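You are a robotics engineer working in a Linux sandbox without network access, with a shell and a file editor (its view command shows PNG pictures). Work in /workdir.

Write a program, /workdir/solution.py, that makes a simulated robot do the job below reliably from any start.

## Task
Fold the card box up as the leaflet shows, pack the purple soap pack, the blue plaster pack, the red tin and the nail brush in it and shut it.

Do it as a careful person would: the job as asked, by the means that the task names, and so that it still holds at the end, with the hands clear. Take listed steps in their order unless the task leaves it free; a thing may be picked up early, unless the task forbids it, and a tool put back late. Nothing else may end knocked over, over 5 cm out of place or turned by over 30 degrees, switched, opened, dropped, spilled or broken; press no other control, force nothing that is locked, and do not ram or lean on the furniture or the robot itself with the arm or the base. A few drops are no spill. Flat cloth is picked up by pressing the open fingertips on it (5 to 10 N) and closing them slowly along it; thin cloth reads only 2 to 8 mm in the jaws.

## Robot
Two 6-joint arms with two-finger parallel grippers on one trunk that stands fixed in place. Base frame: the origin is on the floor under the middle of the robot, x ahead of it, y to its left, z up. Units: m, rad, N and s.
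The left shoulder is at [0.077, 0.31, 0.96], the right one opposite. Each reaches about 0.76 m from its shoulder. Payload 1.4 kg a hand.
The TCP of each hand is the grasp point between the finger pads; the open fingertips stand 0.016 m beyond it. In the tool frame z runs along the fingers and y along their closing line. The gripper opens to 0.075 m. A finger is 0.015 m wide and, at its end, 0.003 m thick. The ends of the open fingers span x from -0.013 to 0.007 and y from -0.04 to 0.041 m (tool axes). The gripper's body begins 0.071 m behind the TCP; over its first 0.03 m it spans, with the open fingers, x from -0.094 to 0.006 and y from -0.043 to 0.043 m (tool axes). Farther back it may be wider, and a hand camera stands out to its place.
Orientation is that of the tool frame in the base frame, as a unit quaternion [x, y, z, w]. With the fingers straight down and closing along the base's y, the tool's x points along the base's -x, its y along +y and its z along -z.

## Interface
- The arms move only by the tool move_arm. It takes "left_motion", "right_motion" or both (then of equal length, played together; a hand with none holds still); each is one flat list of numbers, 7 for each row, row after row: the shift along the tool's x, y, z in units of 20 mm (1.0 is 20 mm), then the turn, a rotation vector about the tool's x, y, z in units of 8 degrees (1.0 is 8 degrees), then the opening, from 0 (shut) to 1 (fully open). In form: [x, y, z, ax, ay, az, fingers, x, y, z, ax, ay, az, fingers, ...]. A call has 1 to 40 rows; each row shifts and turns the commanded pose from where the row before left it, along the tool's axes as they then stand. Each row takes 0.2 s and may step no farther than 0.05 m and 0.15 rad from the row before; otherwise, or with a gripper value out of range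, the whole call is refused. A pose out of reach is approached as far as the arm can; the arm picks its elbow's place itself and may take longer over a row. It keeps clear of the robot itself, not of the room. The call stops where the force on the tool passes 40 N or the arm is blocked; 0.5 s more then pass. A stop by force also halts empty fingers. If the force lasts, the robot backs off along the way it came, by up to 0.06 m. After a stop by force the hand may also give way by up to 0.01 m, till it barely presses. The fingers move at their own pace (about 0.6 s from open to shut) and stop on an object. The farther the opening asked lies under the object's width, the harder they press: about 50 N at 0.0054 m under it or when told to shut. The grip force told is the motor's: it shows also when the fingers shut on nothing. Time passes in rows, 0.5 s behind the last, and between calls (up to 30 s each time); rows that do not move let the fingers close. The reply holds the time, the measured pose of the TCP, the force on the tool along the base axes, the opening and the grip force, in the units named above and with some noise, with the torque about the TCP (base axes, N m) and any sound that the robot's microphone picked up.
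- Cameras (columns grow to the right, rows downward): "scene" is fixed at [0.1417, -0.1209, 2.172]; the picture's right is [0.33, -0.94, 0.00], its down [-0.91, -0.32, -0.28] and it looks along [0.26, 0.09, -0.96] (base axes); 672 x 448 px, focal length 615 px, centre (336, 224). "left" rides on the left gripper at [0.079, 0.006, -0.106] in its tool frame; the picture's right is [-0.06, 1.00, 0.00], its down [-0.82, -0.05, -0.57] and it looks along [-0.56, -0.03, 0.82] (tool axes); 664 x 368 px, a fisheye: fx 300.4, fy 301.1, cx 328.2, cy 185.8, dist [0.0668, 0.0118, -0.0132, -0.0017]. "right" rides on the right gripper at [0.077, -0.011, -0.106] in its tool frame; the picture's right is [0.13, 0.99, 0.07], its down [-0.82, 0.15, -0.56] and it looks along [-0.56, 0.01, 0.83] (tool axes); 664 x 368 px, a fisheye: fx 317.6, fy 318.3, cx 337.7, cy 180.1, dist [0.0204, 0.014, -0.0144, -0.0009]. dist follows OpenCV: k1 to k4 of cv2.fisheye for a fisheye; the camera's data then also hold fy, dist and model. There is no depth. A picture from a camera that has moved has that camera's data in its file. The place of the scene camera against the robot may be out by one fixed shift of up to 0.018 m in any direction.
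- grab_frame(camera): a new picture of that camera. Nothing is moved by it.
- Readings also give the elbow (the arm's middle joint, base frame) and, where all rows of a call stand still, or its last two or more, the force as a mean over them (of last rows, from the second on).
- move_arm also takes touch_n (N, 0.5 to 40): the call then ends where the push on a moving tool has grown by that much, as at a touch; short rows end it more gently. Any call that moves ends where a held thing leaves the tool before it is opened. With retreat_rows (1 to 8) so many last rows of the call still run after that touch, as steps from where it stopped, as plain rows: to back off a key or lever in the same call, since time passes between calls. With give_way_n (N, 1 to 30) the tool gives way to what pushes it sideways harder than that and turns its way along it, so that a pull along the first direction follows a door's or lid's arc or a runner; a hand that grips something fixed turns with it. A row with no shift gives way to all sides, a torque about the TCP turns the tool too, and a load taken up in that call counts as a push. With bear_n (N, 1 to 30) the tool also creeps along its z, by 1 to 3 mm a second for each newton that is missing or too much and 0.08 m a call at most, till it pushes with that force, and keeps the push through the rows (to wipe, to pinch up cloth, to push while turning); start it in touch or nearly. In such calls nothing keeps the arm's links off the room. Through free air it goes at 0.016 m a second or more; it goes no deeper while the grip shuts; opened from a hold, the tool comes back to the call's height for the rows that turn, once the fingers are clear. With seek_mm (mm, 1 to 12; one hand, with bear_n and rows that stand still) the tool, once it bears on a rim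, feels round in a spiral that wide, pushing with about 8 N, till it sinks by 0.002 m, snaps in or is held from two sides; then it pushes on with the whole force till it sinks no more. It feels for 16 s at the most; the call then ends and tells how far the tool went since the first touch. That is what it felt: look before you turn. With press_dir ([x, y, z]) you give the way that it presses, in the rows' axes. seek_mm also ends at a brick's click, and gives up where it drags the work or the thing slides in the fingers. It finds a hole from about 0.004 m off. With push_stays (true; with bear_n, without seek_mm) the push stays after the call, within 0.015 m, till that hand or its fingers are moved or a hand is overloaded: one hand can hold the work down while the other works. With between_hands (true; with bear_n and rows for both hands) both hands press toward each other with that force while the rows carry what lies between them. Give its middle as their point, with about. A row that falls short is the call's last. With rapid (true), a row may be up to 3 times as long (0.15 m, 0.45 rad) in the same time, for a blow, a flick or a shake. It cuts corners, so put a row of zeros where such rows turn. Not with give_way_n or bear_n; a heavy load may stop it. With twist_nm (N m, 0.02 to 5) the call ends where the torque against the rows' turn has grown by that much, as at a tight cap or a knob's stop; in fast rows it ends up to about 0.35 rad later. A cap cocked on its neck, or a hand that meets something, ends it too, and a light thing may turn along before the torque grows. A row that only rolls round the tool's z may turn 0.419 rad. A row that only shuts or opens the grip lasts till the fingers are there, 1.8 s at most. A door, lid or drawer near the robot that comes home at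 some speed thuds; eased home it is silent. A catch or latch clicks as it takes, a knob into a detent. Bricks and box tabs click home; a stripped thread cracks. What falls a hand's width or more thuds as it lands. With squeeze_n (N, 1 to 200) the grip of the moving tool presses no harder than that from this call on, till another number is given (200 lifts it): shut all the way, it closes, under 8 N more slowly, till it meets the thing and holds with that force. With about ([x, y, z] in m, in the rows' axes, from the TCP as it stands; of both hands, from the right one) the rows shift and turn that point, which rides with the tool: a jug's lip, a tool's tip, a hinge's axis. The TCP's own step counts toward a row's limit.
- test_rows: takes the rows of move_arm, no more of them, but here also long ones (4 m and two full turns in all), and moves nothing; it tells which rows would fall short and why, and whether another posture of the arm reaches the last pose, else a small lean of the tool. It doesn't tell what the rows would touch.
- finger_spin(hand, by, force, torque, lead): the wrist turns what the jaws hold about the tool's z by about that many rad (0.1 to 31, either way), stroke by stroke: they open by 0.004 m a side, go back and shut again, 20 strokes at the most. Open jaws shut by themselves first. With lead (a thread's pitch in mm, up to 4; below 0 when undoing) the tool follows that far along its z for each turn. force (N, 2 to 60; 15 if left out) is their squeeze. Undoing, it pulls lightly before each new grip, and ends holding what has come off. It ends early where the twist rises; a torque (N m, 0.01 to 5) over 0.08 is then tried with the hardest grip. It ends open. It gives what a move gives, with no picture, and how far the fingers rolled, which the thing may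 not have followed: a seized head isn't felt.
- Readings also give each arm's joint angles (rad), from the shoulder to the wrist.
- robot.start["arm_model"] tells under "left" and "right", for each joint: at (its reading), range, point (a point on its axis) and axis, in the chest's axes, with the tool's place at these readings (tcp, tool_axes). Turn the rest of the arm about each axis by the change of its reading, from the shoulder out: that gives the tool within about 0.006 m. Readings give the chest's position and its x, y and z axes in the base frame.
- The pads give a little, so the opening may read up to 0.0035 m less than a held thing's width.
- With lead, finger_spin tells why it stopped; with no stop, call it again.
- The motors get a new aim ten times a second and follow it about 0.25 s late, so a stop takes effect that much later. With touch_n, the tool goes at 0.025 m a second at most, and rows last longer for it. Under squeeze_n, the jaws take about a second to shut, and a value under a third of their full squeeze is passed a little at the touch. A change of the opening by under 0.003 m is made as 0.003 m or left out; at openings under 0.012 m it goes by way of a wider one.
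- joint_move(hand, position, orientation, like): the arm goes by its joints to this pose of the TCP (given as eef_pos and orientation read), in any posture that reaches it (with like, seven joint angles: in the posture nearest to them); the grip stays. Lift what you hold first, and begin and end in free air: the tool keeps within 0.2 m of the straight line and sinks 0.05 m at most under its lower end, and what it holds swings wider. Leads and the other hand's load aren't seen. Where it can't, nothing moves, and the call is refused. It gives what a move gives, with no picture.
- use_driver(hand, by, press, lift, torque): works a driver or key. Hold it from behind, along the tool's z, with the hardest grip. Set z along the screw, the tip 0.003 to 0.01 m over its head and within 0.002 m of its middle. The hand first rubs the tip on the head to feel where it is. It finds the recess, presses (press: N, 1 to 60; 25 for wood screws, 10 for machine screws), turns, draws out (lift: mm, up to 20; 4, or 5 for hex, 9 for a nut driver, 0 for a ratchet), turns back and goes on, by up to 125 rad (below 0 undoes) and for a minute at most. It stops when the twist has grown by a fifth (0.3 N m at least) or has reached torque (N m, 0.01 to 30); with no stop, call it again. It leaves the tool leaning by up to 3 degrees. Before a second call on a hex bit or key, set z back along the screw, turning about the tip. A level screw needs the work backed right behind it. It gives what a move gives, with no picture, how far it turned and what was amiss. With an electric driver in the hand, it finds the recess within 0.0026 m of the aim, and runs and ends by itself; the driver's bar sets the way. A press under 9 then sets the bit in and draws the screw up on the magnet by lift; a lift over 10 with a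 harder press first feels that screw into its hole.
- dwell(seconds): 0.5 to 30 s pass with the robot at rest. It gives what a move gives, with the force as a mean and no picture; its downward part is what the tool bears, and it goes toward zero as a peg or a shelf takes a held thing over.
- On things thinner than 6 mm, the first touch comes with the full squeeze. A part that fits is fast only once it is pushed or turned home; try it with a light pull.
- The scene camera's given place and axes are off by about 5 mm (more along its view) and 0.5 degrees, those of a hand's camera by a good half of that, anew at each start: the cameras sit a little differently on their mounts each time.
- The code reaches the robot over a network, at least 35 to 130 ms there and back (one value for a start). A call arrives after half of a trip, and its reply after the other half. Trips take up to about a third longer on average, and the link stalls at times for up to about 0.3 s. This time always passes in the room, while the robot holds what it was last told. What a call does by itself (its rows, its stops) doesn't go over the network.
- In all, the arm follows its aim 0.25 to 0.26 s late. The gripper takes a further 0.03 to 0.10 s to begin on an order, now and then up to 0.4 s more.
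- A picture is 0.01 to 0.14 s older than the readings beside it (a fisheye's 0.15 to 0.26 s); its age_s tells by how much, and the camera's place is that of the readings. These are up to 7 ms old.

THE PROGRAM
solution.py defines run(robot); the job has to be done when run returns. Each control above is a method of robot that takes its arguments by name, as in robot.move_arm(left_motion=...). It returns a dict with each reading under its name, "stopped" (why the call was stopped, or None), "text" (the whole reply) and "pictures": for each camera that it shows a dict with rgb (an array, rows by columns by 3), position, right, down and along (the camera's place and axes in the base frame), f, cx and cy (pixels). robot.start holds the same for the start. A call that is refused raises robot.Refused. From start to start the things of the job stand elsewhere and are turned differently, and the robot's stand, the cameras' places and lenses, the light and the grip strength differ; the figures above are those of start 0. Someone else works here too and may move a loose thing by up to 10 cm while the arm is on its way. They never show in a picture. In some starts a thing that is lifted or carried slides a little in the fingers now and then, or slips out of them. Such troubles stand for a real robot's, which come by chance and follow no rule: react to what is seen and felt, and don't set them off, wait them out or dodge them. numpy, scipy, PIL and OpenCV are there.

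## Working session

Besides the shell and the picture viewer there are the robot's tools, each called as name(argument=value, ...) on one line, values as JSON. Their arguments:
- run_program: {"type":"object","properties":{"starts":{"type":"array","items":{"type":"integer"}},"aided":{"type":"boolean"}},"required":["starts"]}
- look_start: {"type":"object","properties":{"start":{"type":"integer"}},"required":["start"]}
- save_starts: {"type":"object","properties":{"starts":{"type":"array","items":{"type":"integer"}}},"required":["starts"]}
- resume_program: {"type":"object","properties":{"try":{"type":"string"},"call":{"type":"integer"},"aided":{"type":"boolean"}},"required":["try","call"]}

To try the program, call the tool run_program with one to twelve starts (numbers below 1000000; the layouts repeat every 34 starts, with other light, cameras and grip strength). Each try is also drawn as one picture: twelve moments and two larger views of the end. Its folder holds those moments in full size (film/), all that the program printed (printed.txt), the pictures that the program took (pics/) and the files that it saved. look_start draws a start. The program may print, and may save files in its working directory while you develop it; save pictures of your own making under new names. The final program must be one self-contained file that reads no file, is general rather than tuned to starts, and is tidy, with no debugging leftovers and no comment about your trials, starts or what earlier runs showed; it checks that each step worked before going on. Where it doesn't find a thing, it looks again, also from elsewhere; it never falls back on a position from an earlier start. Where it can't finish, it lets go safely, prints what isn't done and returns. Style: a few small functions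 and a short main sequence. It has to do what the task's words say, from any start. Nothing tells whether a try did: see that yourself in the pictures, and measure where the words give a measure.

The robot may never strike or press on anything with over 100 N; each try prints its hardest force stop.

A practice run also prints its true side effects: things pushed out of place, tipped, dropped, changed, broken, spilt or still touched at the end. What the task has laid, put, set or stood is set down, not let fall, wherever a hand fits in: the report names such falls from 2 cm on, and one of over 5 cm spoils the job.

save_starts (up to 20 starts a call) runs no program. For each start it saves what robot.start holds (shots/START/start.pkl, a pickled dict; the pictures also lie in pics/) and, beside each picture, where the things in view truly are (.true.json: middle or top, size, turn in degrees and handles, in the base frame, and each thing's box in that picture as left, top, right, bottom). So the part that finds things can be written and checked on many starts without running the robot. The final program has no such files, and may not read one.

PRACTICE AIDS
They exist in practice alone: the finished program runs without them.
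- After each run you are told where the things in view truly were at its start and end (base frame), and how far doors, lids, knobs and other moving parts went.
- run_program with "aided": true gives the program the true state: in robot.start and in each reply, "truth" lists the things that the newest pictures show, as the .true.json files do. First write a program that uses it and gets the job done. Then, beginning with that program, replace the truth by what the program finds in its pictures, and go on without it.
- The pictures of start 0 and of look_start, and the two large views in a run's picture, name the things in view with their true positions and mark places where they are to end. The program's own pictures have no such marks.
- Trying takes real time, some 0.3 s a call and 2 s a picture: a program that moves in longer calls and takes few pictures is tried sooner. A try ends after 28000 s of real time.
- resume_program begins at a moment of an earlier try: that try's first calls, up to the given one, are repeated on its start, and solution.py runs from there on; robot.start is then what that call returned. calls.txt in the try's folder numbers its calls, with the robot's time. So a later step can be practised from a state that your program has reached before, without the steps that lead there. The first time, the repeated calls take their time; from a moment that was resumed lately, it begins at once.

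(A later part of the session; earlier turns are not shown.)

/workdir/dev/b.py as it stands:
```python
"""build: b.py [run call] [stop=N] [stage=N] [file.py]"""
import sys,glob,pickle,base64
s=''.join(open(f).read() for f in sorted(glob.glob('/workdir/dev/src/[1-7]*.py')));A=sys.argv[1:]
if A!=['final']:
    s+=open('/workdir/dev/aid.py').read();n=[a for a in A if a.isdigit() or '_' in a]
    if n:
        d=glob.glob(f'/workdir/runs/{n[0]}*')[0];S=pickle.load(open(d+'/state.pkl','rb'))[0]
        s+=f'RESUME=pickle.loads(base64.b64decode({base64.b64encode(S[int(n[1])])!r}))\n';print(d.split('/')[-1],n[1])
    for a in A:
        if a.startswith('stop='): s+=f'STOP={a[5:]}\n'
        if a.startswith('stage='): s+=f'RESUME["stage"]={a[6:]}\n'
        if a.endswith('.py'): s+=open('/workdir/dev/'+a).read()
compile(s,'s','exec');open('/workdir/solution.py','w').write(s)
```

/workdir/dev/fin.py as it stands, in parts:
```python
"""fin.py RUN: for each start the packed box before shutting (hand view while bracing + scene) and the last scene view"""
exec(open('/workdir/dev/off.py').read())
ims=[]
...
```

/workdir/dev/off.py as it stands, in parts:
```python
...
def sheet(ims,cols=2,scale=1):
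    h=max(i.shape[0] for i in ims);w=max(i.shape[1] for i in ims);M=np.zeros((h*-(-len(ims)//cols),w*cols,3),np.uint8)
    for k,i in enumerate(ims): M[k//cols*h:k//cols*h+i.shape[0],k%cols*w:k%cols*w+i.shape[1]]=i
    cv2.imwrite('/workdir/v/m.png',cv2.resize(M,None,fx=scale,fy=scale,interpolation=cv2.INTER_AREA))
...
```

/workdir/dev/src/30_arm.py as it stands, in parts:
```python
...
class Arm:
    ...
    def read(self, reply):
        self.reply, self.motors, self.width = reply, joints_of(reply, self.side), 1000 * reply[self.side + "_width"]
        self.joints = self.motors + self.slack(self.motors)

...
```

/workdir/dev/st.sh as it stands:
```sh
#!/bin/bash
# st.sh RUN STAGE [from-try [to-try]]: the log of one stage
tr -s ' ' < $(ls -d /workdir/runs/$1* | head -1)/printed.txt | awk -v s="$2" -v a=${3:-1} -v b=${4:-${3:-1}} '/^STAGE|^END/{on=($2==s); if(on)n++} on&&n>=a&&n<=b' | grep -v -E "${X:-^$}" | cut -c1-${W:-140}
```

run_program(starts=[246,247,249,250,251,253])

```text
start 246: the program ran to its end; ended at 2145 s after 947 calls; force stops 0; side effects: none; picture: runs/105_start246/film.png
truly, at the start (base frame, m): card box middle [0.483, -0.062, 0.748], turned 156.0 degrees; purple soap pack middle [0.389, -0.491, 0.758], turned -155.0 degrees; card box inside top [0.482, -0.064, 0.75], turned 156.0 degrees; blue plaster pack middle [0.631, 0.183, 0.757], turned 22.0 degrees; red tin middle [0.676, 0.282, 0.757], turned 160.0 degrees; nail brush middle [0.544, -0.57, 0.759], turned -111.0 degrees; card box right lid wing middle [0.294, -0.211, 0.748], turned to 0.0 degrees (shut 90.0, open 0.0); card box lid flap middle [0.358, -0.342, 0.748], turned to 0.0 degrees (shut 90.0, open 0.0); card box lid middle [0.398, -0.253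, 0.748], turned to -0.0 degrees (shut 90.0, open 0.0); card box right back ear middle [0.328, -0.11, 0.748], turned to 0.0 degrees (shut 90.0, open 0.0); card box back wall middle [0.439, -0.16, 0.748], turned to -0.0 degrees (shut 90.0, open 0.0); card box left lid wing middle [0.498, -0.302, 0.748], turned to 0.0 degrees (shut 90.0, open 0.0); card box left back ear middle [0.551, -0.209, 0.748], turned to 0.0 degrees (shut 90.0, open 0.0); card box right side middle [0.371, -0.013, 0.748], turned to -0.0 degrees (shut 90.0, open 0.0); card box left side middle [0.594, -0.112, 0.748], turned to -0.0 degrees (shut 90.0, open 0.0); card box right front ear middle [0.415, 0.086, 0.748], turned to -0.0 degrees (shut 90.0, open 0.0)
truly, at the end (base frame, m): card box inside top [0.408, 0.065, 0.75], turned -174.0 degrees; card box wall top middle [0.399, 0.144, 0.8], turned to 82.0 degrees (shut 90.0, open 0.0); card box front wall middle [0.399, 0.148, 0.774], turned to 89.5 degrees (shut 90.0, open 0.0); card box inner wall middle [0.399, 0.141, 0.775], turned to 97.1 degrees (shut 90.0, open 0.0)
truly, parts that move: card box right lid wing turns from 90 (shut) to 0 (open) degrees: 0 at the start, 0 to 157.6 on the way, 94.4 at the end; card box lid flap turns from 90 (shut) to 0 (open) degrees: 0 at the start, 0 to 100 on the way, 85 at the end; card box lid turns from 90 (shut) to 0 (open) degrees: -0 at the start, -5.6 to 94.7 on the way, 94.7 at the end; card box right back ear turns from 90 (shut) to 0 (open) degrees: 0 at the start, -20 to 148.3 on the way, 90.1 at the end; card box back wall turns from 90 (shut) to 0 (open) degrees: -0 at the start, -1.7 to 90.5 on the way, 87.7 at the end; card box left lid wing turns from 90 (shut) to 0 (open) degrees: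 0 at the start, 0 to 172 on the way, 103.4 at the end; card box left back ear turns from 90 (shut) to 0 (open) degrees: 0 at the start, -6.6 to 153.1 on the way, 90.1 at the end; card box right side turns from 90 (shut) to 0 (open) degrees: -0 at the start, -0 to 144.8 on the way, 91.4 at the end
pack the soap pack: the nail brush isn't where it was
pack the soap pack: the nail brush isn't where it was
pack the soap pack: the nail brush is not in the hand
the nail brush isn't in sight, but was felt to go into the box

start 247: the program ran to its end; ended at 1819 s after 790 calls; force stops 0; side effects: none; picture: runs/105_start247/film.png
truly, at the start (base frame, m): card box middle [0.498, -0.147, 0.737], turned -24.0 degrees; purple soap pack middle [0.451, 0.245, 0.747], turned -142.0 degrees; card box inside top [0.499, -0.146, 0.738], turned -24.0 degrees; blue plaster pack middle [0.421, -0.562, 0.745], turned -130.0 degrees; red tin middle [0.514, -0.422, 0.745], turned -118.0 degrees; nail brush middle [0.385, 0.098, 0.747], turned 122.0 degrees; card box left front ear middle [0.343, -0.197, 0.737], turned to -0.0 degrees (shut 90.0, open 0.0); card box inner wall middle [0.432, -0.298, 0.737], turned to -0.0 degrees (shut 90.0, open 0.0); card box wall top middle [0.444, -0.272, 0.737], turned to -0.0 degrees (shut 90.0, open 0.0); card box front wall middle [0.455, -0.246, 0.737], turned to -0.0 degrees (shut 90.0, open 0.0); card box left side middle [0.386, -0.099, 0.737], turned to 0.0 degrees (shut 90.0, open 0.0); card box right front ear middle [0.567, -0.295, 0.737], turned to -0.0 degrees (shut 90.0, open 0.0); card box left lid wing middle [0.48, 0.092, 0.737], turned to 0.0 degrees (shut 90.0, open 0.0); card box left back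 ear middle [0.429, -0.001, 0.737], turned to 0.0 degrees (shut 90.0, open 0.0); card box right side middle [0.61, -0.196, 0.737], turned to 0.0 degrees (shut 90.0, open 0.0); card box lid flap middle [0.62, 0.134, 0.737], turned to 0.0 degrees (shut 90.0, open 0.0)
truly, at the end (base frame, m): card box inside top [0.432, -0.027, 0.738], turned 1.0 degrees
truly, parts that move: card box left front ear turns from 90 (shut) to 0 (open) degrees: -0 at the start, -29.5 to 142.7 on the way, 89.6 at the end; card box inner wall turns from 90 (shut) to 0 (open) degrees: -0 at the start, -0 to 109 on the way, 98.4 at the end; card box wall top turns from 90 (shut) to 0 (open) degrees: -0 at the start, -0 to 89.6 on the way, 80.7 at the end; card box front wall turns from 90 (shut) to 0 (open) degrees: -0 at the start, -0 to 89.9 on the way, 89.5 at the end; card box left side turns from 90 (shut) to 0 (open) degrees: 0 at the start, 0 to 147.1 on the way, 91.3 at the end; card box right front ear turns from 90 (shut) to 0 (open) degrees: -0 at the start, -7.4 to 145.7 on the way, 89.6 at the end; card box left lid wing turns from 90 (shut) to 0 (open) degrees: 0 at the start, 0 to 158.9 on the way, 95.2 at the end; card box left back ear turns from 90 (shut) to 0 (open) degrees: 0 at the start, -29.4 to 151.1 on the way, 89.5 at the end
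fold ('side', 1): the fingers lost the card's edge

start 249: the program ran to its end; ended at 2187 s after 948 calls; force stops 0; side effects: none; picture: runs/105_start249/film.png
truly, at the start (base frame, m): card box middle [0.37, 0.104, 0.732], turned 23.0 degrees; purple soap pack middle [0.334, 0.459, 0.742], turned -32.0 degrees; card box inside top [0.37, 0.105, 0.733], turned 23.0 degrees; blue plaster pack middle [0.561, 0.433, 0.741], turned 147.0 degrees; red tin middle [0.353, -0.256, 0.74], turned -56.0 degrees; nail brush middle [0.506, -0.257, 0.742], turned -120.0 degrees; card box left front ear middle [0.301, -0.043, 0.732], turned to -0.0 degrees (shut 90.0, open 0.0); card box left side middle [0.258, 0.055, 0.732], turned to 0.0 degrees (shut 90.0, open 0.0); card box front wall middle [0.413, 0.005, 0.732], turned to -0.0 degrees (shut 90.0, open 0.0); card box wall top middle [0.424, -0.021, 0.732], turned to -0.0 degrees (shut 90.0, open 0.0); card box inner wall middle [0.436, -0.047, 0.732], turned to -0.0 degrees (shut 90.0, open 0.0); card box back wall middle [0.328, 0.202, 0.732], turned to -0.0 degrees (shut 90.0, open 0.0); card box left back ear middle [0.216, 0.153, 0.732], turned to 0.0 degrees (shut 90.0, open 0.0); card box lid middle [0.288, 0.296, 0.732], turned to -0.0 degrees (shut 90.0, open 0.0); card box left lid wing middle [0.184, 0.255, 0.732], turned to 0.0 degrees (shut 90.0, open 0.0); card box right back ear middle [0.44, 0.25, 0.732], turned to 0.0 degrees (shut 90.0, open 0.0)
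truly, at the end (base frame, m): card box wall top middle [0.419, -0.139, 0.784], turned to 79.5 degrees (shut 90.0, open 0.0); card box front wall middle [0.419, -0.143, 0.758], turned to 89.5 degrees (shut 90.0, open 0.0); card box inner wall middle [0.419, -0.136, 0.759], turned to 99.6 degrees (shut 90.0, open 0.0)
truly, parts that move: card box left front ear turns from 90 (shut) to 0 (open) degrees: -0 at the start, -11 to 139.6 on the way, 89.6 at the end; card box left side turns from 90 (shut) to 0 (open) degrees: 0 at the start, 0 to 141.4 on the way, 90.4 at the end; card box front wall turns from 90 (shut) to 0 (open) degrees: -0 at the start, -0 to 90 on the way, 89.5 at the end; card box wall top turns from 90 (shut) to 0 (open) degrees: -0 at the start, -0 to 100.6 on the way, 79.5 at the end; card box inner wall turns from 90 (shut) to 0 (open) degrees: -0 at the start, -0 to 115.2 on the way, 99.6 at the end; card box back wall turns from 90 (shut) to 0 (open) degrees: -0 at the start, -1.6 to 90.5 on the way, 87.8 at the end; card box left back ear turns from 90 (shut) to 0 (open) degrees: 0 at the start, -11.2 to 152.4 on the way, 89.5 at the end; card box lid turns from 90 (shut) to 0 (open) degrees: -0 at the start, -1.1 to 94.7 on the way, 94.7 at the end
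fold ('side', -1): the tin is not in the hand
fold ('side', -1): the nail brush is not in the hand
fold ('ear', 1, 1): the tin is not in the hand
pack the nail brush: the nail brush is not in the hand

start 250: the program ran to its end; ended at 1824 s after 804 calls; force stops 0; side effects: none; picture: runs/105_start250/film.png
truly, at the start (base frame, m): card box middle [0.482, -0.022, 0.751], turned -22.0 degrees; purple soap pack middle [0.351, 0.288, 0.76], turned 83.0 degrees; card box inside top [0.483, -0.02, 0.752], turned -22.0 degrees; blue plaster pack middle [0.608, 0.457, 0.76], turned -112.0 degrees; red tin middle [0.572, -0.389, 0.759], turned -2.0 degrees; nail brush middle [0.669, -0.258, 0.76], turned 11.0 degrees; card box left back ear middle [0.409, 0.123, 0.751], turned to 0.0 degrees (shut 90.0, open 0.0); card box left lid wing middle [0.458, 0.217, 0.751], turned to 0.0 degrees (shut 90.0, open 0.0); card box left side middle [0.369, 0.024, 0.751], turned to 0.0 degrees (shut 90.0, open 0.0); card box back wall middle [0.523, 0.077, 0.751], turned to -0.0 degrees (shut 90.0, open 0.0); card box lid middle [0.561, 0.172, 0.751], turned to 0.0 degrees (shut 90.0, open 0.0); card box lid flap middle [0.597, 0.262, 0.751], turned to 0.0 degrees (shut 90.0, open 0.0); card box left front ear middle [0.329, -0.076, 0.751], turned to -0.0 degrees (shut 90.0, open 0.0); card box right lid wing middle [0.665, 0.133, 0.751], turned to 0.0 degrees (shut 90.0, open 0.0); card box front wall middle [0.442, -0.122, 0.751], turned to -0.0 degrees (shut 90.0, open 0.0); card box right back ear middle [0.635, 0.031, 0.751], turned to 0.0 degrees (shut 90.0, open 0.0)
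truly, at the end (base frame, m): card box inside top [0.451, -0.065, 0.752], turned -7.0 degrees; card box wall top middle [0.441, -0.145, 0.803], turned to 80.7 degrees (shut 90.0, open 0.0); card box front wall middle [0.441, -0.148, 0.777], turned to 89.5 degrees (shut 90.0, open 0.0); card box inner wall middle [0.442, -0.141, 0.778], turned to 98.4 degrees (shut 90.0, open 0.0); card box lid flap middle [0.442, -0.136, 0.774], turned to 85.0 degrees (shut 90.0, open 0.0)
truly, parts that move: card box left back ear turns from 90 (shut) to 0 (open) degrees: 0 at the start, -21.9 to 149.6 on the way, 89.5 at the end; card box left lid wing turns from 90 (shut) to 0 (open) degrees: 0 at the start, 0 to 162.2 on the way, 97.3 at the end; card box left side turns from 90 (shut) to 0 (open) degrees: 0 at the start, 0 to 145.5 on the way, 90.6 at the end; card box back wall turns from 90 (shut) to 0 (open) degrees: -0 at the start, -1.8 to 90.5 on the way, 87.7 at the end; card box lid turns from 90 (shut) to 0 (open) degrees: 0 at the start, -1.8 to 94.7 on the way, 94.7 at the end; card box lid flap turns from 90 (shut) to 0 (open) degrees: 0 at the start, 0 to 109.3 on the way, 85 at the end; card box left front ear turns from 90 (shut) to 0 (open) degrees: -0 at the start, -21.6 to 140.2 on the way, 89.6 at the end; card box right lid wing turns from 90 (shut) to 0 (open) degrees: 0 at the start, 0 to 172 on the way, 102.9 at the end

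start 251: the program ran to its end; ended at 1916 s after 849 calls; force stops 0; side effects: none; picture: runs/105_start251/film.png
truly, at the start (base frame, m): card box middle [0.382, -0.113, 0.734], turned -4.0 degrees; purple soap pack middle [0.36, -0.499, 0.743], turned -75.0 degrees; card box inside top [0.382, -0.112, 0.735], turned -4.0 degrees; blue plaster pack middle [0.543, 0.311, 0.743], turned -66.0 degrees; red tin middle [0.579, 0.179, 0.743], turned -102.0 degrees; nail brush middle [0.559, -0.494, 0.744], turned -13.0 degrees; card box wall top middle [0.373, -0.249, 0.734], turned to -0.0 degrees (shut 90.0, open 0.0); card box front wall middle [0.375, -0.22, 0.734], turned to -0.0 degrees (shut 90.0, open 0.0); card box left front ear middle [0.253, -0.212, 0.734], turned to -0.0 degrees (shut 90.0, open 0.0); card box inner wall middle [0.371, -0.278, 0.734], turned to -0.0 degrees (shut 90.0, open 0.0); card box left side middle [0.26, -0.105, 0.734], turned to -0.0 degrees (shut 90.0, open 0.0); card box right front ear middle [0.496, -0.229, 0.734], turned to -0.0 degrees (shut 90.0, open 0.0); card box lid flap middle [0.404, 0.193, 0.734], turned to 0.0 degrees (shut 90.0, open 0.0); card box right side middle [0.504, -0.122, 0.734], turned to 0.0 degrees (shut 90.0, open 0.0); card box back wall middle [0.39, -0.006, 0.734], turned to -0.0 degrees (shut 90.0, open 0.0); card box left back ear middle [0.268, 0.002, 0.734], turned to 0.0 degrees (shut 90.0, open 0.0)
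truly, at the end (base frame, m): card box wall top middle [0.446, -0.124, 0.786], turned to 80.5 degrees (shut 90.0, open 0.0)
truly, parts that move: card box wall top turns from 90 (shut) to 0 (open) degrees: -0 at the start, -0 to 102 on the way, 80.5 at the end; card box front wall turns from 90 (shut) to 0 (open) degrees: -0 at the start, -0 to 90.5 on the way, 89.5 at the end; card box left front ear turns from 90 (shut) to 0 (open) degrees: -0 at the start, -27.6 to 142.1 on the way, 89.6 at the end; card box inner wall turns from 90 (shut) to 0 (open) degrees: -0 at the start, -0 to 108.3 on the way, 98.6 at the end; card box left side turns from 90 (shut) to 0 (open) degrees: -0 at the start, -0 to 146.1 on the way, 89.1 at the end; card box right front ear turns from 90 (shut) to 0 (open) degrees: -0 at the start, -6.8 to 136.4 on the way, 89.6 at the end; card box lid flap turns from 90 (shut) to 0 (open) degrees: 0 at the start, 0 to 108.6 on the way, 91 at the end; card box right side turns from 90 (shut) to 0 (open) degrees: 0 at the start, 0 to 139.4 on the way, 88.7 at the end
tuck the lid in: the lid doesn't go down

start 253: the program ran to its end; ended at 1971 s after 850 calls; force stops 0; side effects: none; picture: runs/105_start253/film.png
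truly, at the start (base frame, m): card box middle [0.482, 0.024, 0.75], turned -161.0 degrees; purple soap pack middle [0.363, 0.341, 0.76], turned 131.0 degrees; blue plaster pack middle [0.527, 0.372, 0.759], turned -44.0 degrees; red tin middle [0.345, -0.339, 0.758], turned -50.0 degrees; nail brush middle [0.691, -0.351, 0.761], turned -134.0 degrees; card box right front ear middle [0.331, 0.085, 0.75], turned to -0.0 degrees (shut 90.0, open 0.0); card box right back ear middle [0.402, -0.117, 0.75], turned to 0.0 degrees (shut 90.0, open 0.0); card box right side middle [0.366, -0.017, 0.75], turned to 0.0 degrees (shut 90.0, open 0.0); card box inner wall middle [0.427, 0.179, 0.75], turned to -0.0 degrees (shut 90.0, open 0.0); card box wall top middle [0.437, 0.152, 0.75], turned to -0.0 degrees (shut 90.0, open 0.0); card box front wall middle [0.446, 0.125, 0.75], turned to -0.0 degrees (shut 90.0, open 0.0); card box right lid wing middle [0.446, -0.214, 0.75], turned to 0.0 degrees (shut 90.0, open 0.0); card box back wall middle [0.517, -0.078, 0.75], turned to -0.0 degrees (shut 90.0, open 0.0); card box lid middle [0.551, -0.174, 0.75], turned to 0.0 degrees (shut 90.0, open 0.0); card box left front ear middle [0.561, 0.165, 0.75], turned to -0.0 degrees (shut 90.0, open 0.0); card box left side middle [0.597, 0.064, 0.75], turned to 0.0 degrees (shut 90.0, open 0.0)
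truly, at the end (base frame, m): card box wall top middle [0.438, 0.121, 0.802], turned to 80.7 degrees (shut 90.0, open 0.0); card box front wall middle [0.439, 0.125, 0.776], turned to 89.5 degrees (shut 90.0, open 0.0); card box inner wall middle [0.438, 0.118, 0.777], turned to 98.4 degrees (shut 90.0, open 0.0)
truly, parts that move: card box right front ear turns from 90 (shut) to 0 (open) degrees: -0 at the start, -28.7 to 147.4 on the way, 89.6 at the end; card box right back ear turns from 90 (shut) to 0 (open) degrees: 0 at the start, -28.6 to 153.6 on the way, 90.3 at the end; card box right side turns from 90 (shut) to 0 (open) degrees: 0 at the start, 0 to 147 on the way, 91.1 at the end; card box inner wall turns from 90 (shut) to 0 (open) degrees: -0 at the start, -0 to 109.9 on the way, 98.4 at the end; card box wall top turns from 90 (shut) to 0 (open) degrees: -0 at the start, -0 to 90.1 on the way, 80.7 at the end; card box front wall turns from 90 (shut) to 0 (open) degrees: -0 at the start, -0 to 90 on the way, 89.5 at the end; card box right lid wing turns from 90 (shut) to 0 (open) degrees: 0 at the start, 0 to 170.7 on the way, 102 at the end; card box back wall turns from 90 (shut) to 0 (open) degrees: -0 at the start, -1.7 to 90.5 on the way, 87.7 at the end
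```

```bash
cd /workdir/dev; ./py fin.py 105; cp ../v/m.png ../v/m2.png; cat > /tmp/v.py <<'E'
exec(open('/workdir/dev/off.py').read())
F=sorted(glob.glob('/workdir/runs/105_start251/pics/*.png'),key=lambda f:int(os.path.basename(f).split('_')[0]))
ims=[]
for f in F[-21:]:
    im=cv2.imread(f)[:368] if 'scene' not in f else cv2.resize(cv2.imread(f),(552,368));cv2.putText(im,os.path.basename(f)[:-4],(5,360),0,1,(255,255,255),2);ims.append(im)
sheet(ims,6,0.45)
E
./py /tmp/v.py; tail -75 ../runs/105_start251/calls.txt | awk '{printf "%s:%s ",$1,substr($4,1,1)} NF>4{print $0}'
```

```text
774:g 775:g 776:g 777:m 778:d 779:g 780:g 781:g 782:m 783:m 784:m 785:m 786:m 787:m 788:m 789:m 790:d 791:g 792:g 793:g 794:m 795:m 796:m 797:m 798:m 799:m 800:m 801:m 802:d 803:g 804:g 805:g 806:m 807:d 808:g 809:g 810:g 811:m 812:d 813:g 814:g 815:g 816:m 817:m 818:m 819:m 820:m 821:m 822:m 823:m 824:d 825:g 826:g 827:g 828:m 829:m 830:m 831:m 832:m 833:m 834:m 835:m 836:m 837:m 838:m 839:m 840:d 841:m 842:m 843:m 844:m 845:d 846:g 847:g 848:g 
```

View /workdir/v/m2.png

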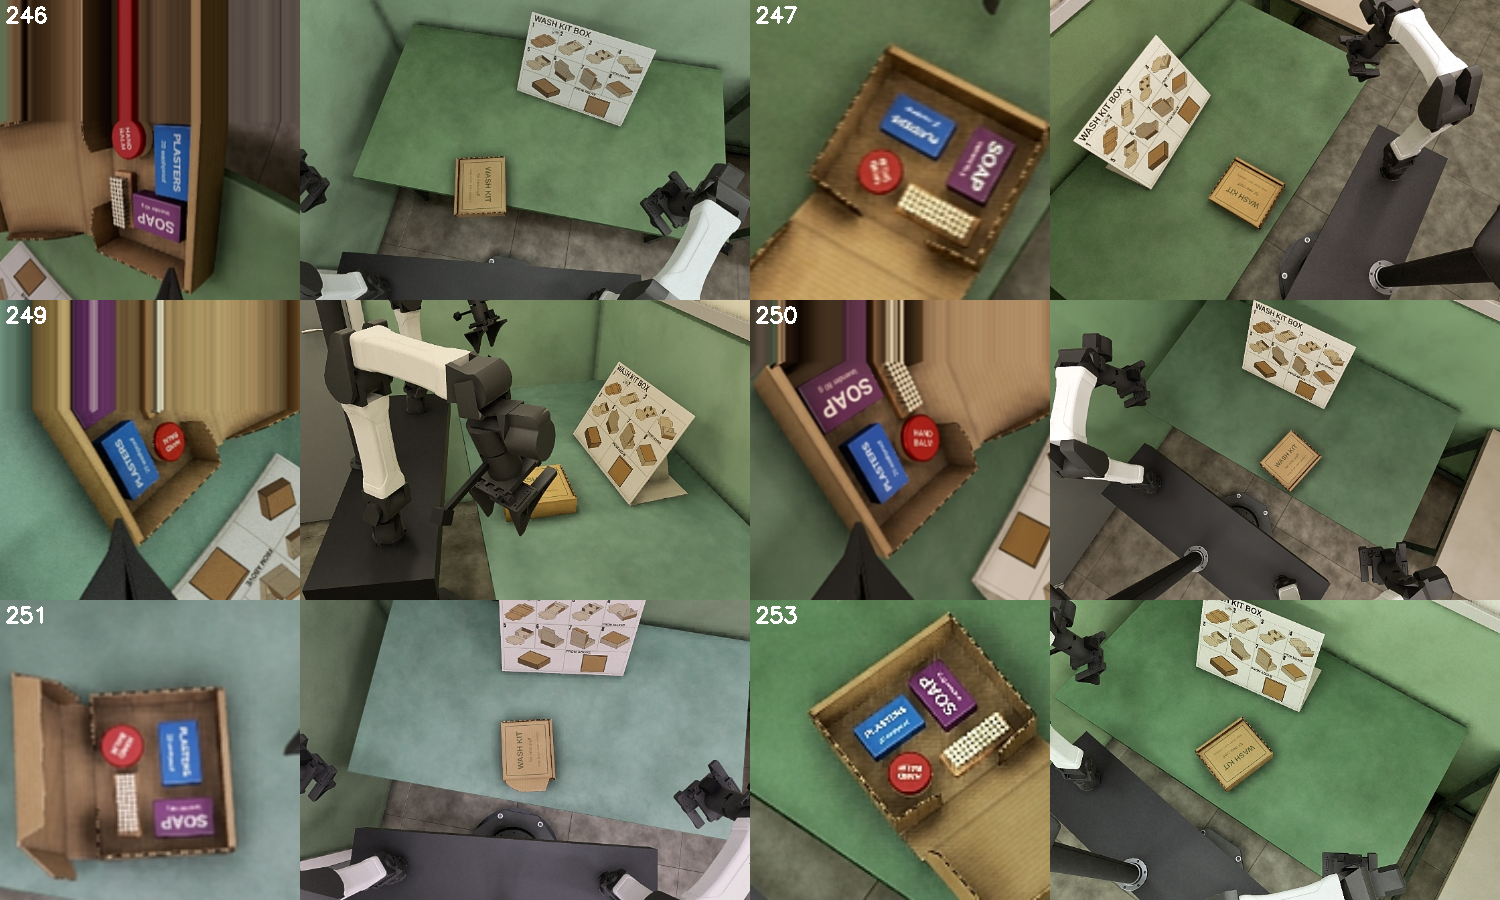

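View /workdir/v/m.png

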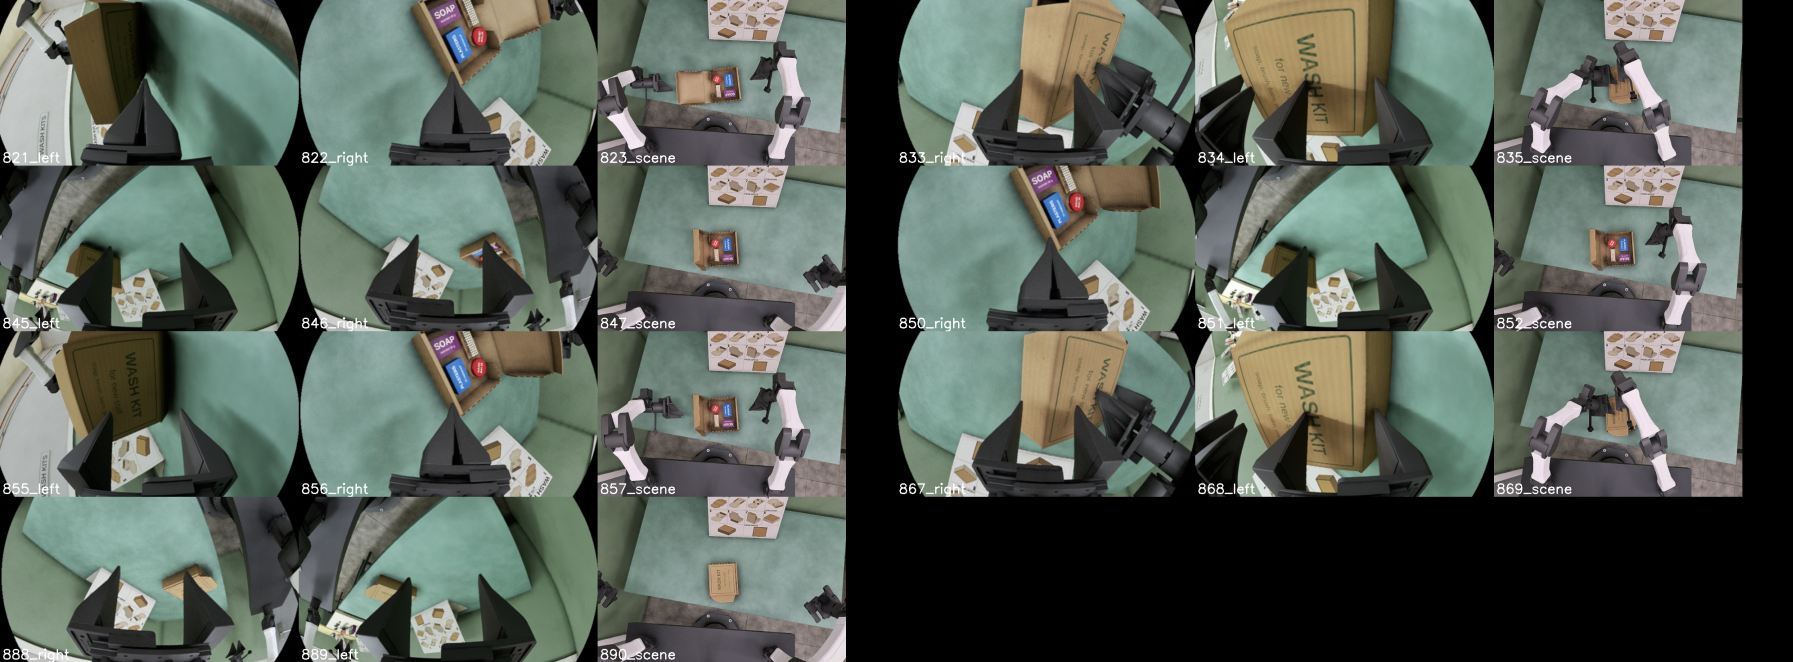

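```bash
cd /workdir/dev; cat > /tmp/v.py <<'E'
exec(open('/workdir/dev/off.py').read())
F=sorted(glob.glob('/workdir/runs/105_start251/pics/*scene.png'),key=lambda f:int(os.path.basename(f).split('_')[0]))
ims=[]
for f in F[-48:]:
    im=cv2.resize(cv2.imread(f)[130:310,190:430],None,fx=1,fy=1);cv2.putText(im,os.path.basename(f)[:3],(5,175),0,.5,(255,255,255),1);ims.append(im)
sheet(ims,8,0.95)
E
./py /tmp/v.py; sed -n 60,100p src/20_card.py
```

```text
        frames[name] = frames[PARENT[name]] @ HINGE[name] @ bend
    return frames


def card_points(frames):
    """Points all over these panels."""
    return np.concatenate([carry(frame, GRID[name]) for name, frame in frames.items()])


def card_distance(points, frames):
    """How far each point is from the nearest of these panels."""
    gap = np.full(points.shape[:-1], np.inf)
    for name, frame in frames.items():
        local = carry(inverse(frame), points)
        gap = np.minimum(gap, length(local - np.clip(local, OUTLINE[name].min(0), OUTLINE[name].max(0))))
    return gap - HALF


def springs_to(angle):
    """Where a crease comes to rest after it was bent this far."""
    return 0.635 * angle - 14


def strain(name, angle, rest):
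    """The moment (N mm) that holds a crease at this angle."""
    return 0.72 * np.ptp(OUTLINE[name][:, 1]) * np.clip((angle - rest) / (0.5 * rest + 18), -1, 1)
```

View /workdir/v/m.png

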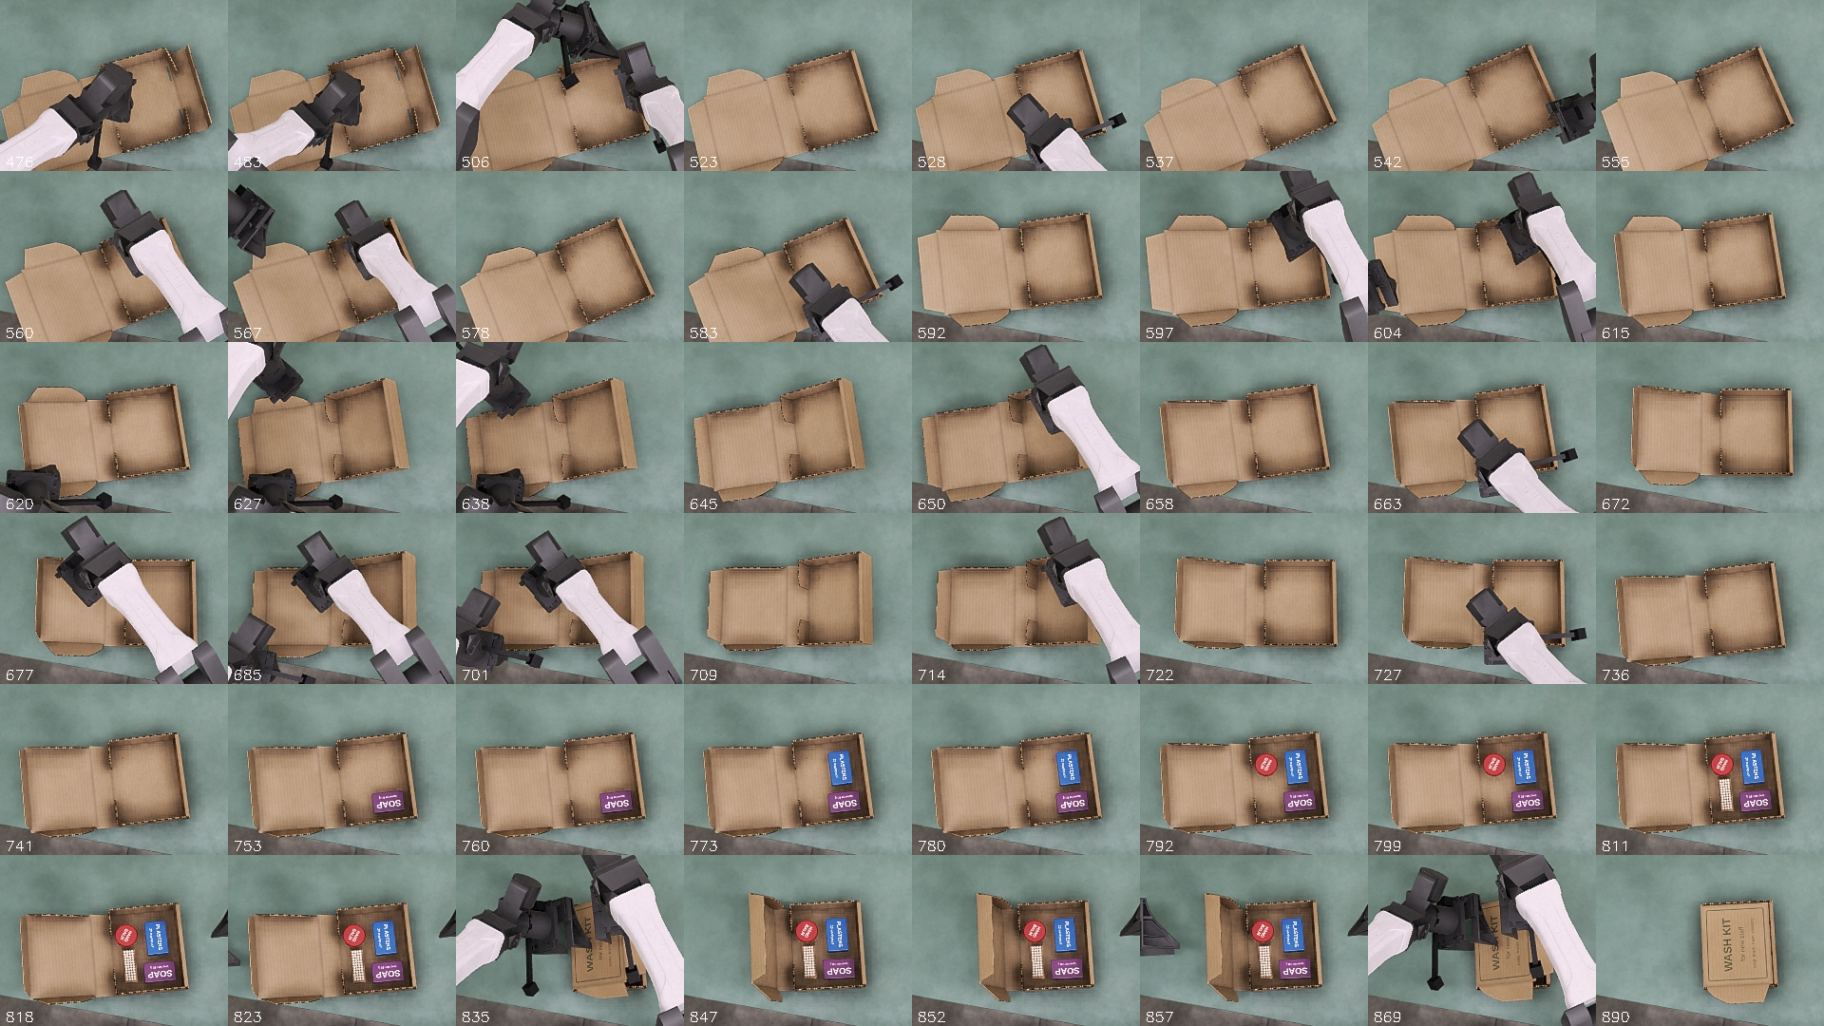

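```bash
cd /workdir/dev; X='flatten|insist|look|chose' W=170 ./st.sh 099_start132 20 | tail -12; cat > wing.py <<'E'
import glob,re,sys
for f in sorted(sum((glob.glob(f'/workdir/runs/{a}*/printed.txt') for a in sys.argv[1:]),[])):
    t=open(f).read()
    for m in re.finditer(r'STAGE \d+ flatten (w[+-]).*?(?=STAGE|END)',t,re.S):
        s,w=m[0],re.escape(m[1]);tr=[int(x) for x in re.findall(w+r'=(\d+)(?![\d(])',s)];L=[l for l in s.split('\n') if l.startswith(('  flatten','  insist'))]
        if len(L)<3: continue
        print(f[14:26],m[1],re.findall(r'chose flatten (.*) pin',s)[-1],'true',tr[0],max(tr),tr[-1],'seen',*re.findall(w+r'~(\d+)',s),'n',len(L)-3,L[-2].split('|')[1][2:-5])
E
./py wing.py 09
```

```text
 SLIDE 443,-65/10 > 460,-60/2
 press #736 box=451,-53/11 ba=34 |r -2,3,10 e-2,3,-3 F0,-1,-3 w1.8
 press #737 |r -2,3,2 e-2,3,1 F0,-1,-6 w1.8
 take #749 |l -98,0,25 e-1,0,-2 F0,0,0 w36.0
 grip #750 box=451,-54/10t1 |l -98,0,25 e-1,0,-2 F0,0,0 w2.0
 lead #751 box=467,-49/3t1 |l -80,14,25 e-3,-3,-2 F1,0,-4 w2.0
 release #752 box=467,-49/2 ba=33 li=-1 |l -96,4,70 e-2,1,-6 F0,0,0 w29.7
 press #763 box=466,-38/2t30 ba=31 |r -4,170,10 e-4,0,-4 F0,-1,2 w1.8
 press #764 box=466,-37/2t31 li=0 |r -4,173,6 e-4,3,5 F-2,-1,-10 w1.3
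 lift #780 box=467,-37/2t31 |r -3,174,71 e-1,1,-5 F-1,-1,1 w1.8
090_start103 w+ l 0 60 40 0 sc14 true 56 156 102 seen 103 n 3 68,227,12 e-1,2,-1 F-5,0,-3
090_start103 w- l -15 -40 40 0 sc5 true 56 172 104 seen 104 n 7 -77,241,4 e-8,1,-10 F7,0,-6
090_start104 w+ l 0 60 40 0 sc8 true 56 172 104 seen 104 n 4 60,227,7 e-9,2,-7 F-5,0,-6
090_start104 w- l -15 60 40 0 sc14 true 57 156 95 seen 94 n 1 -76,239,11 e-6,-1,-2 F4,1,0
090_start110 w+ r 0 -60 40 0 sc14 true 57 155 95 seen 95 n 1 75,224,12 e5,-1,-2 F-3,1,-2
090_start110 w- r 0 80 40 0 sc12 true 56 128 76 seen 78 n 8 -89,224,27 e-19,-1,13 F6,-1,-18
090_start110 w- r 0 80 40 0 sc11 true 76 157 104 seen 106 n 2 -72,226,11 e-2,1,-2 F4,0,-4
091_start109 w+ l 0 60 40 0 sc14 true 56 160 104 seen 104 n 3 69,227,12 e-1,2,-2 F-5,0,-5
091_start109 w- l -15 80 40 0 sc9 true 45 160 104 seen 103 n 3 -76,241,10 e-6,1,-4 F5,0,-4
091_start112 w+ l 0 80 40 0 sc14 true 56 158 104 seen 105 n 3 69,228,13 e-1,3,-1 F-5,-1,-6
091_start112 w- l -15 60 40 0 sc14 true 58 162 104 seen 102 n 2 -75,239,10 e-6,-1,-3 F4,1,-2
091_start114 w+ l 0 60 40 0 sc14 true 56 172 104 seen 105 n 4 64,228,7 e-5,3,-7 F-6,0,-3
091_start114 w- l -15 60 40 0 sc13 true 44 156 96 seen 95 n 1 -76,239,12 e-6,-1,-2 F3,1,-2
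091_start117 w+ r 15 -80 40 0 sc12 true 58 157 104 seen 102 n 3 74,243,9 e4,3,-4 F-5,0,-4
091_start117 w- r -15 -60 25 0 sc7 true 56 154 98 seen 99 n 4 -72,243,12 e-3,3,-2 F5,-1,-3
091_start126 w+ l 0 60 40 0 sc14 true 56 172 104 seen 104 n 4 61,228,7 e-8,3,-7 F-5,0,-5
091_start126 w- l -15 -80 25 0 sc5 true 45 152 92 seen 92 n 1 -74,240,12 e-5,0,-2 F3,0,-4
092_start113 w+ l 0 40 40 0 sc12 true 56 165 104 seen 106 n 3 66,226,10 e-3,1,-3 F-4,0,-3
092_start113 w- l -15 80 25 0 sc14 true 46 151 103 seen 103 n 4 -78,243,10 e-9,3,-4 F5,0,-8
092_start115 w+ l 0 60 40 0 sc14 true 57 172 104 seen 105 n 4 57,228,7 e-12,3,-7 F-4,0,-5
092_start115 w- l 0 60 40 0 sc13 true 56 161 102 seen 101 n 3 -75,226,11 e-6,1,-3 F4,1,-4
092_start128 w+ l 0 40 40 0 sc13 true 57 163 104 seen 105 n 3 70,225,10 e1,0,-3 F-5,0,-1
092_start128 w- r 0 80 25 -25 sc6 true 45 117 69 seen 70 n 8 -93,222,2 e-24,-3,-12 F10,-1,-11
092_start128 w- l -15 60 40 0 sc14 true 69 152 93 seen 92 n 0 -75,239,11 e-6,-1,-2 F3,1,-1
095_start102 w+ r 15 -40 40 0 sc12 true 57 171 104 seen 104 n 6 79,240,4 e9,0,-9 F-6,1,-6
095_start102 w- r 0 80 40 0 sc11 true 56 172 104 seen 105 n 3 -60,226,7 e9,1,-7 F4,1,-4
095_start116 w+ l 0 40 40 0 sc12 true 57 172 104 seen 106 n 3 63,227,7 e-6,2,-7 F-4,0,-2
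095_start116 w- r 0 80 25 -25 sc6 true 46 117 69 seen 68 n 8 -93,222,3 e-24,-3,-10 F10,-1,-12
095_start116 w- l -15 60 40 0 sc14 true 69 155 94 seen 93 n 2 -75,241,12 e-6,1,-2 F4,1,0
095_start131 w+ l 0 60 40 0 sc8 true 56 172 104 seen 102 n 4 59,227,7 e-10,2,-6 F-5,0,-7
095_start131 w- l -15 20 40 0 sc12 true 56 132 79 seen 93 n 8 -97,240,6 e-28,0,-8 F10,0,-11
097_start112 w+ l 0 80 40 0 sc14 true 56 164 104 seen 105 106 n 3 66,228,11 e-3,3,-3 F-5,0,-5
097_start112 w- l -15 60 40 0 sc13 true 57 159 104 seen 100 103 n 2 -77,238,10 e-8,-2,-3 F4,1,-3
098_start121 w+ l 0 40 40 0 sc14 true 56 171 104 seen 105 106 n 4 58,226,8 e-11,1,-5 F-4,0,-3
098_start121 w- l -15 -80 25 0 sc4 true 45 152 93 seen 94 92 n 1 -74,241,13 e-4,1,-1 F3,0,-6
098_start122 w+ l 0 60 40 0 sc14 true 56 172 104 seen 103 105 n 4 61,228,7 e-8,3,-7 F-5,0,-5
098_start122 w- l -15 -100 40 25 sc9 true 42 162 104 seen 100 100 n 3 -74,241,10 e-5,1,-3 F6,1,-3
098_start123 w+ l 0 80 40 0 sc14 true 56 166 104 seen 103 106 n 3 68,227,9 e-1,2,-5 F-5,0,-6
098_start123 w- l -15 80 40 0 sc6 true 46 159 104 seen 102 105 n 2 -74,241,10 e-5,1,-4 F4,0,-4
098_start125 w+ l 0 60 40 0 sc12 true 56 165 104 seen 105 105 n 4 64,227,11 e-5,2,-3 F-5,0,-5
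098_start125 w- l -15 80 40 0 sc5 true 50 153 94 seen 92 92 n 1 -74,239,12 e-5,-1,-1 F3,1,-3
098_start127 w+ l 0 80 40 0 sc12 true 56 171 104 seen 103 105 n 4 71,227,8 e2,2,-6 F-7,0,-4
098_start127 w- l 0 80 40 0 sc3 true 46 159 98 seen 96 98 n 2 -73,226,11 e-4,1,-2 F4,0,-4
098_start153 w+ l 0 60 40 0 sc13 true 57 152 104 seen 104 105 n 2 75,228,12 e5,3,-1 F-5,0,-4
098_start153 w- l 0 80 40 0 sc3 true 45 152 97 seen 96 96 n 2 -75,227,12 e-6,2,-2 F4,0,-5
099_start132 w+ l 0 60 40 0 sc14 true 57 155 104 seen 103 105 n 3 74,227,12 e5,2,-2 F-6,0,-6
099_start132 w- l -15 60 40 0 sc14 true 45 158 97 seen 95 96 n 1 -75,238,10 e-6,-2,-3 F3,1,0
099_start133 w+ l 0 60 40 0 sc14 true 56 152 104 seen 105 105 n 3 76,225,11 e7,0,-2 F-6,0,-3
099_start133 w- l -15 60 40 0 sc14 true 44 155 95 seen 96 95 n 2 -76,240,11 e-7,0,-3 F3,0,-4
099_start134 w+ l 0 80 40 0 sc13 true 56 172 104 seen 102 105 n 3 63,227,7 e-7,2,-6 F-5,0,-4
099_start134 w- l 0 80 40 0 sc4 true 44 155 101 seen 101 101 n 2 -74,223,11 e-5,-2,-2 F4,1,-3
099_start135 w+ l 0 60 40 0 sc14 true 56 172 104 seen 106 105 n 4 56,228,8 e-13,3,-6 F-4,0,-5
099_start135 w- l -15 -100 25 0 sc6 true 45 153 93 seen 93 93 n 2 -74,238,11 e-4,-2,-2 F3,0,-5
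```

```bash
cd /workdir/dev; ./py b.py stop=20
```

```text
(no output)
```

run_program(starts=[251], aided=true)

```text
start 251: the program ran to its end; ended at 1538 s after 675 calls; force stops 0; side effects: none; picture: runs/106_start251/film.png
truly, at the start (base frame, m): card box middle [0.382, -0.113, 0.734], turned -4.0 degrees; purple soap pack middle [0.36, -0.499, 0.743], turned -75.0 degrees; card box inside top [0.382, -0.112, 0.735], turned -4.0 degrees; blue plaster pack middle [0.543, 0.311, 0.743], turned -66.0 degrees; red tin middle [0.579, 0.179, 0.743], turned -102.0 degrees; nail brush middle [0.559, -0.494, 0.744], turned -13.0 degrees; card box wall top middle [0.373, -0.249, 0.734], turned to -0.0 degrees (shut 90.0, open 0.0); card box front wall middle [0.375, -0.22, 0.734], turned to -0.0 degrees (shut 90.0, open 0.0); card box left front ear middle [0.253, -0.212, 0.734], turned to -0.0 degrees (shut 90.0, open 0.0); card box inner wall middle [0.371, -0.278, 0.734], turned to -0.0 degrees (shut 90.0, open 0.0); card box left side middle [0.26, -0.105, 0.734], turned to -0.0 degrees (shut 90.0, open 0.0); card box right front ear middle [0.496, -0.229, 0.734], turned to -0.0 degrees (shut 90.0, open 0.0); card box lid flap middle [0.404, 0.193, 0.734], turned to 0.0 degrees (shut 90.0, open 0.0); card box right side middle [0.504, -0.122, 0.734], turned to 0.0 degrees (shut 90.0, open 0.0); card box back wall middle [0.39, -0.006, 0.734], turned to -0.0 degrees (shut 90.0, open 0.0); card box left back ear middle [0.268, 0.002, 0.734], turned to 0.0 degrees (shut 90.0, open 0.0)
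truly, at the end (base frame, m): card box middle [0.423, -0.073, 0.774], turned 4.0 degrees; purple soap pack middle [0.36, -0.499, 0.743], turned -75.0 degrees; card box inside top [0.423, -0.071, 0.774], turned 4.0 degrees; blue plaster pack middle [0.39, 0.471, 0.743], turned -179.0 degrees; red tin middle [0.495, 0.463, 0.743], turned 158.0 degrees; nail brush middle [0.559, -0.494, 0.744], turned -13.0 degrees; card box lid flap middle [0.403, 0.213, 0.752], turned to 58.8 degrees (shut 90.0, open 0.0); card box front wall middle [0.427, -0.132, 0.836], turned to 89.5 degrees (shut 90.0, open 0.0); card box wall top middle [0.426, -0.116, 0.857], turned to 80.3 degrees (shut 90.0, open 0.0); card box inner wall middle [0.426, -0.125, 0.833], turned to 98.8 degrees (shut 90.0, open 0.0); card box left lid wing middle [0.318, 0.123, 0.754], turned to 92.3 degrees (shut 90.0, open 0.0)
truly, parts that move: card box wall top turns from 90 (shut) to 0 (open) degrees: -0 at the start, -0 to 100.4 on the way, 80.3 at the end; card box front wall turns from 90 (shut) to 0 (open) degrees: -0 at the start, -0 to 89.9 on the way, 89.5 at the end; card box left front ear turns from 90 (shut) to 0 (open) degrees: -0 at the start, -27.4 to 141.6 on the way, 89.6 at the end; card box inner wall turns from 90 (shut) to 0 (open) degrees: -0 at the start, -0 to 108.9 on the way, 98.8 at the end; card box left side turns from 90 (shut) to 0 (open) degrees: -0 at the start, -0 to 146 on the way, 91.2 at the end; card box right front ear turns from 90 (shut) to 0 (open) degrees: -0 at the start, -7.5 to 138 on the way, 89.6 at the end; card box lid flap turns from 90 (shut) to 0 (open) degrees: 0 at the start, 0 to 70.4 on the way, 58.8 at the end; card box right side turns from 90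 (shut) to 0 (open) degrees: 0 at the start, 0 to 139.7 on the way, 88.7 at the end
```

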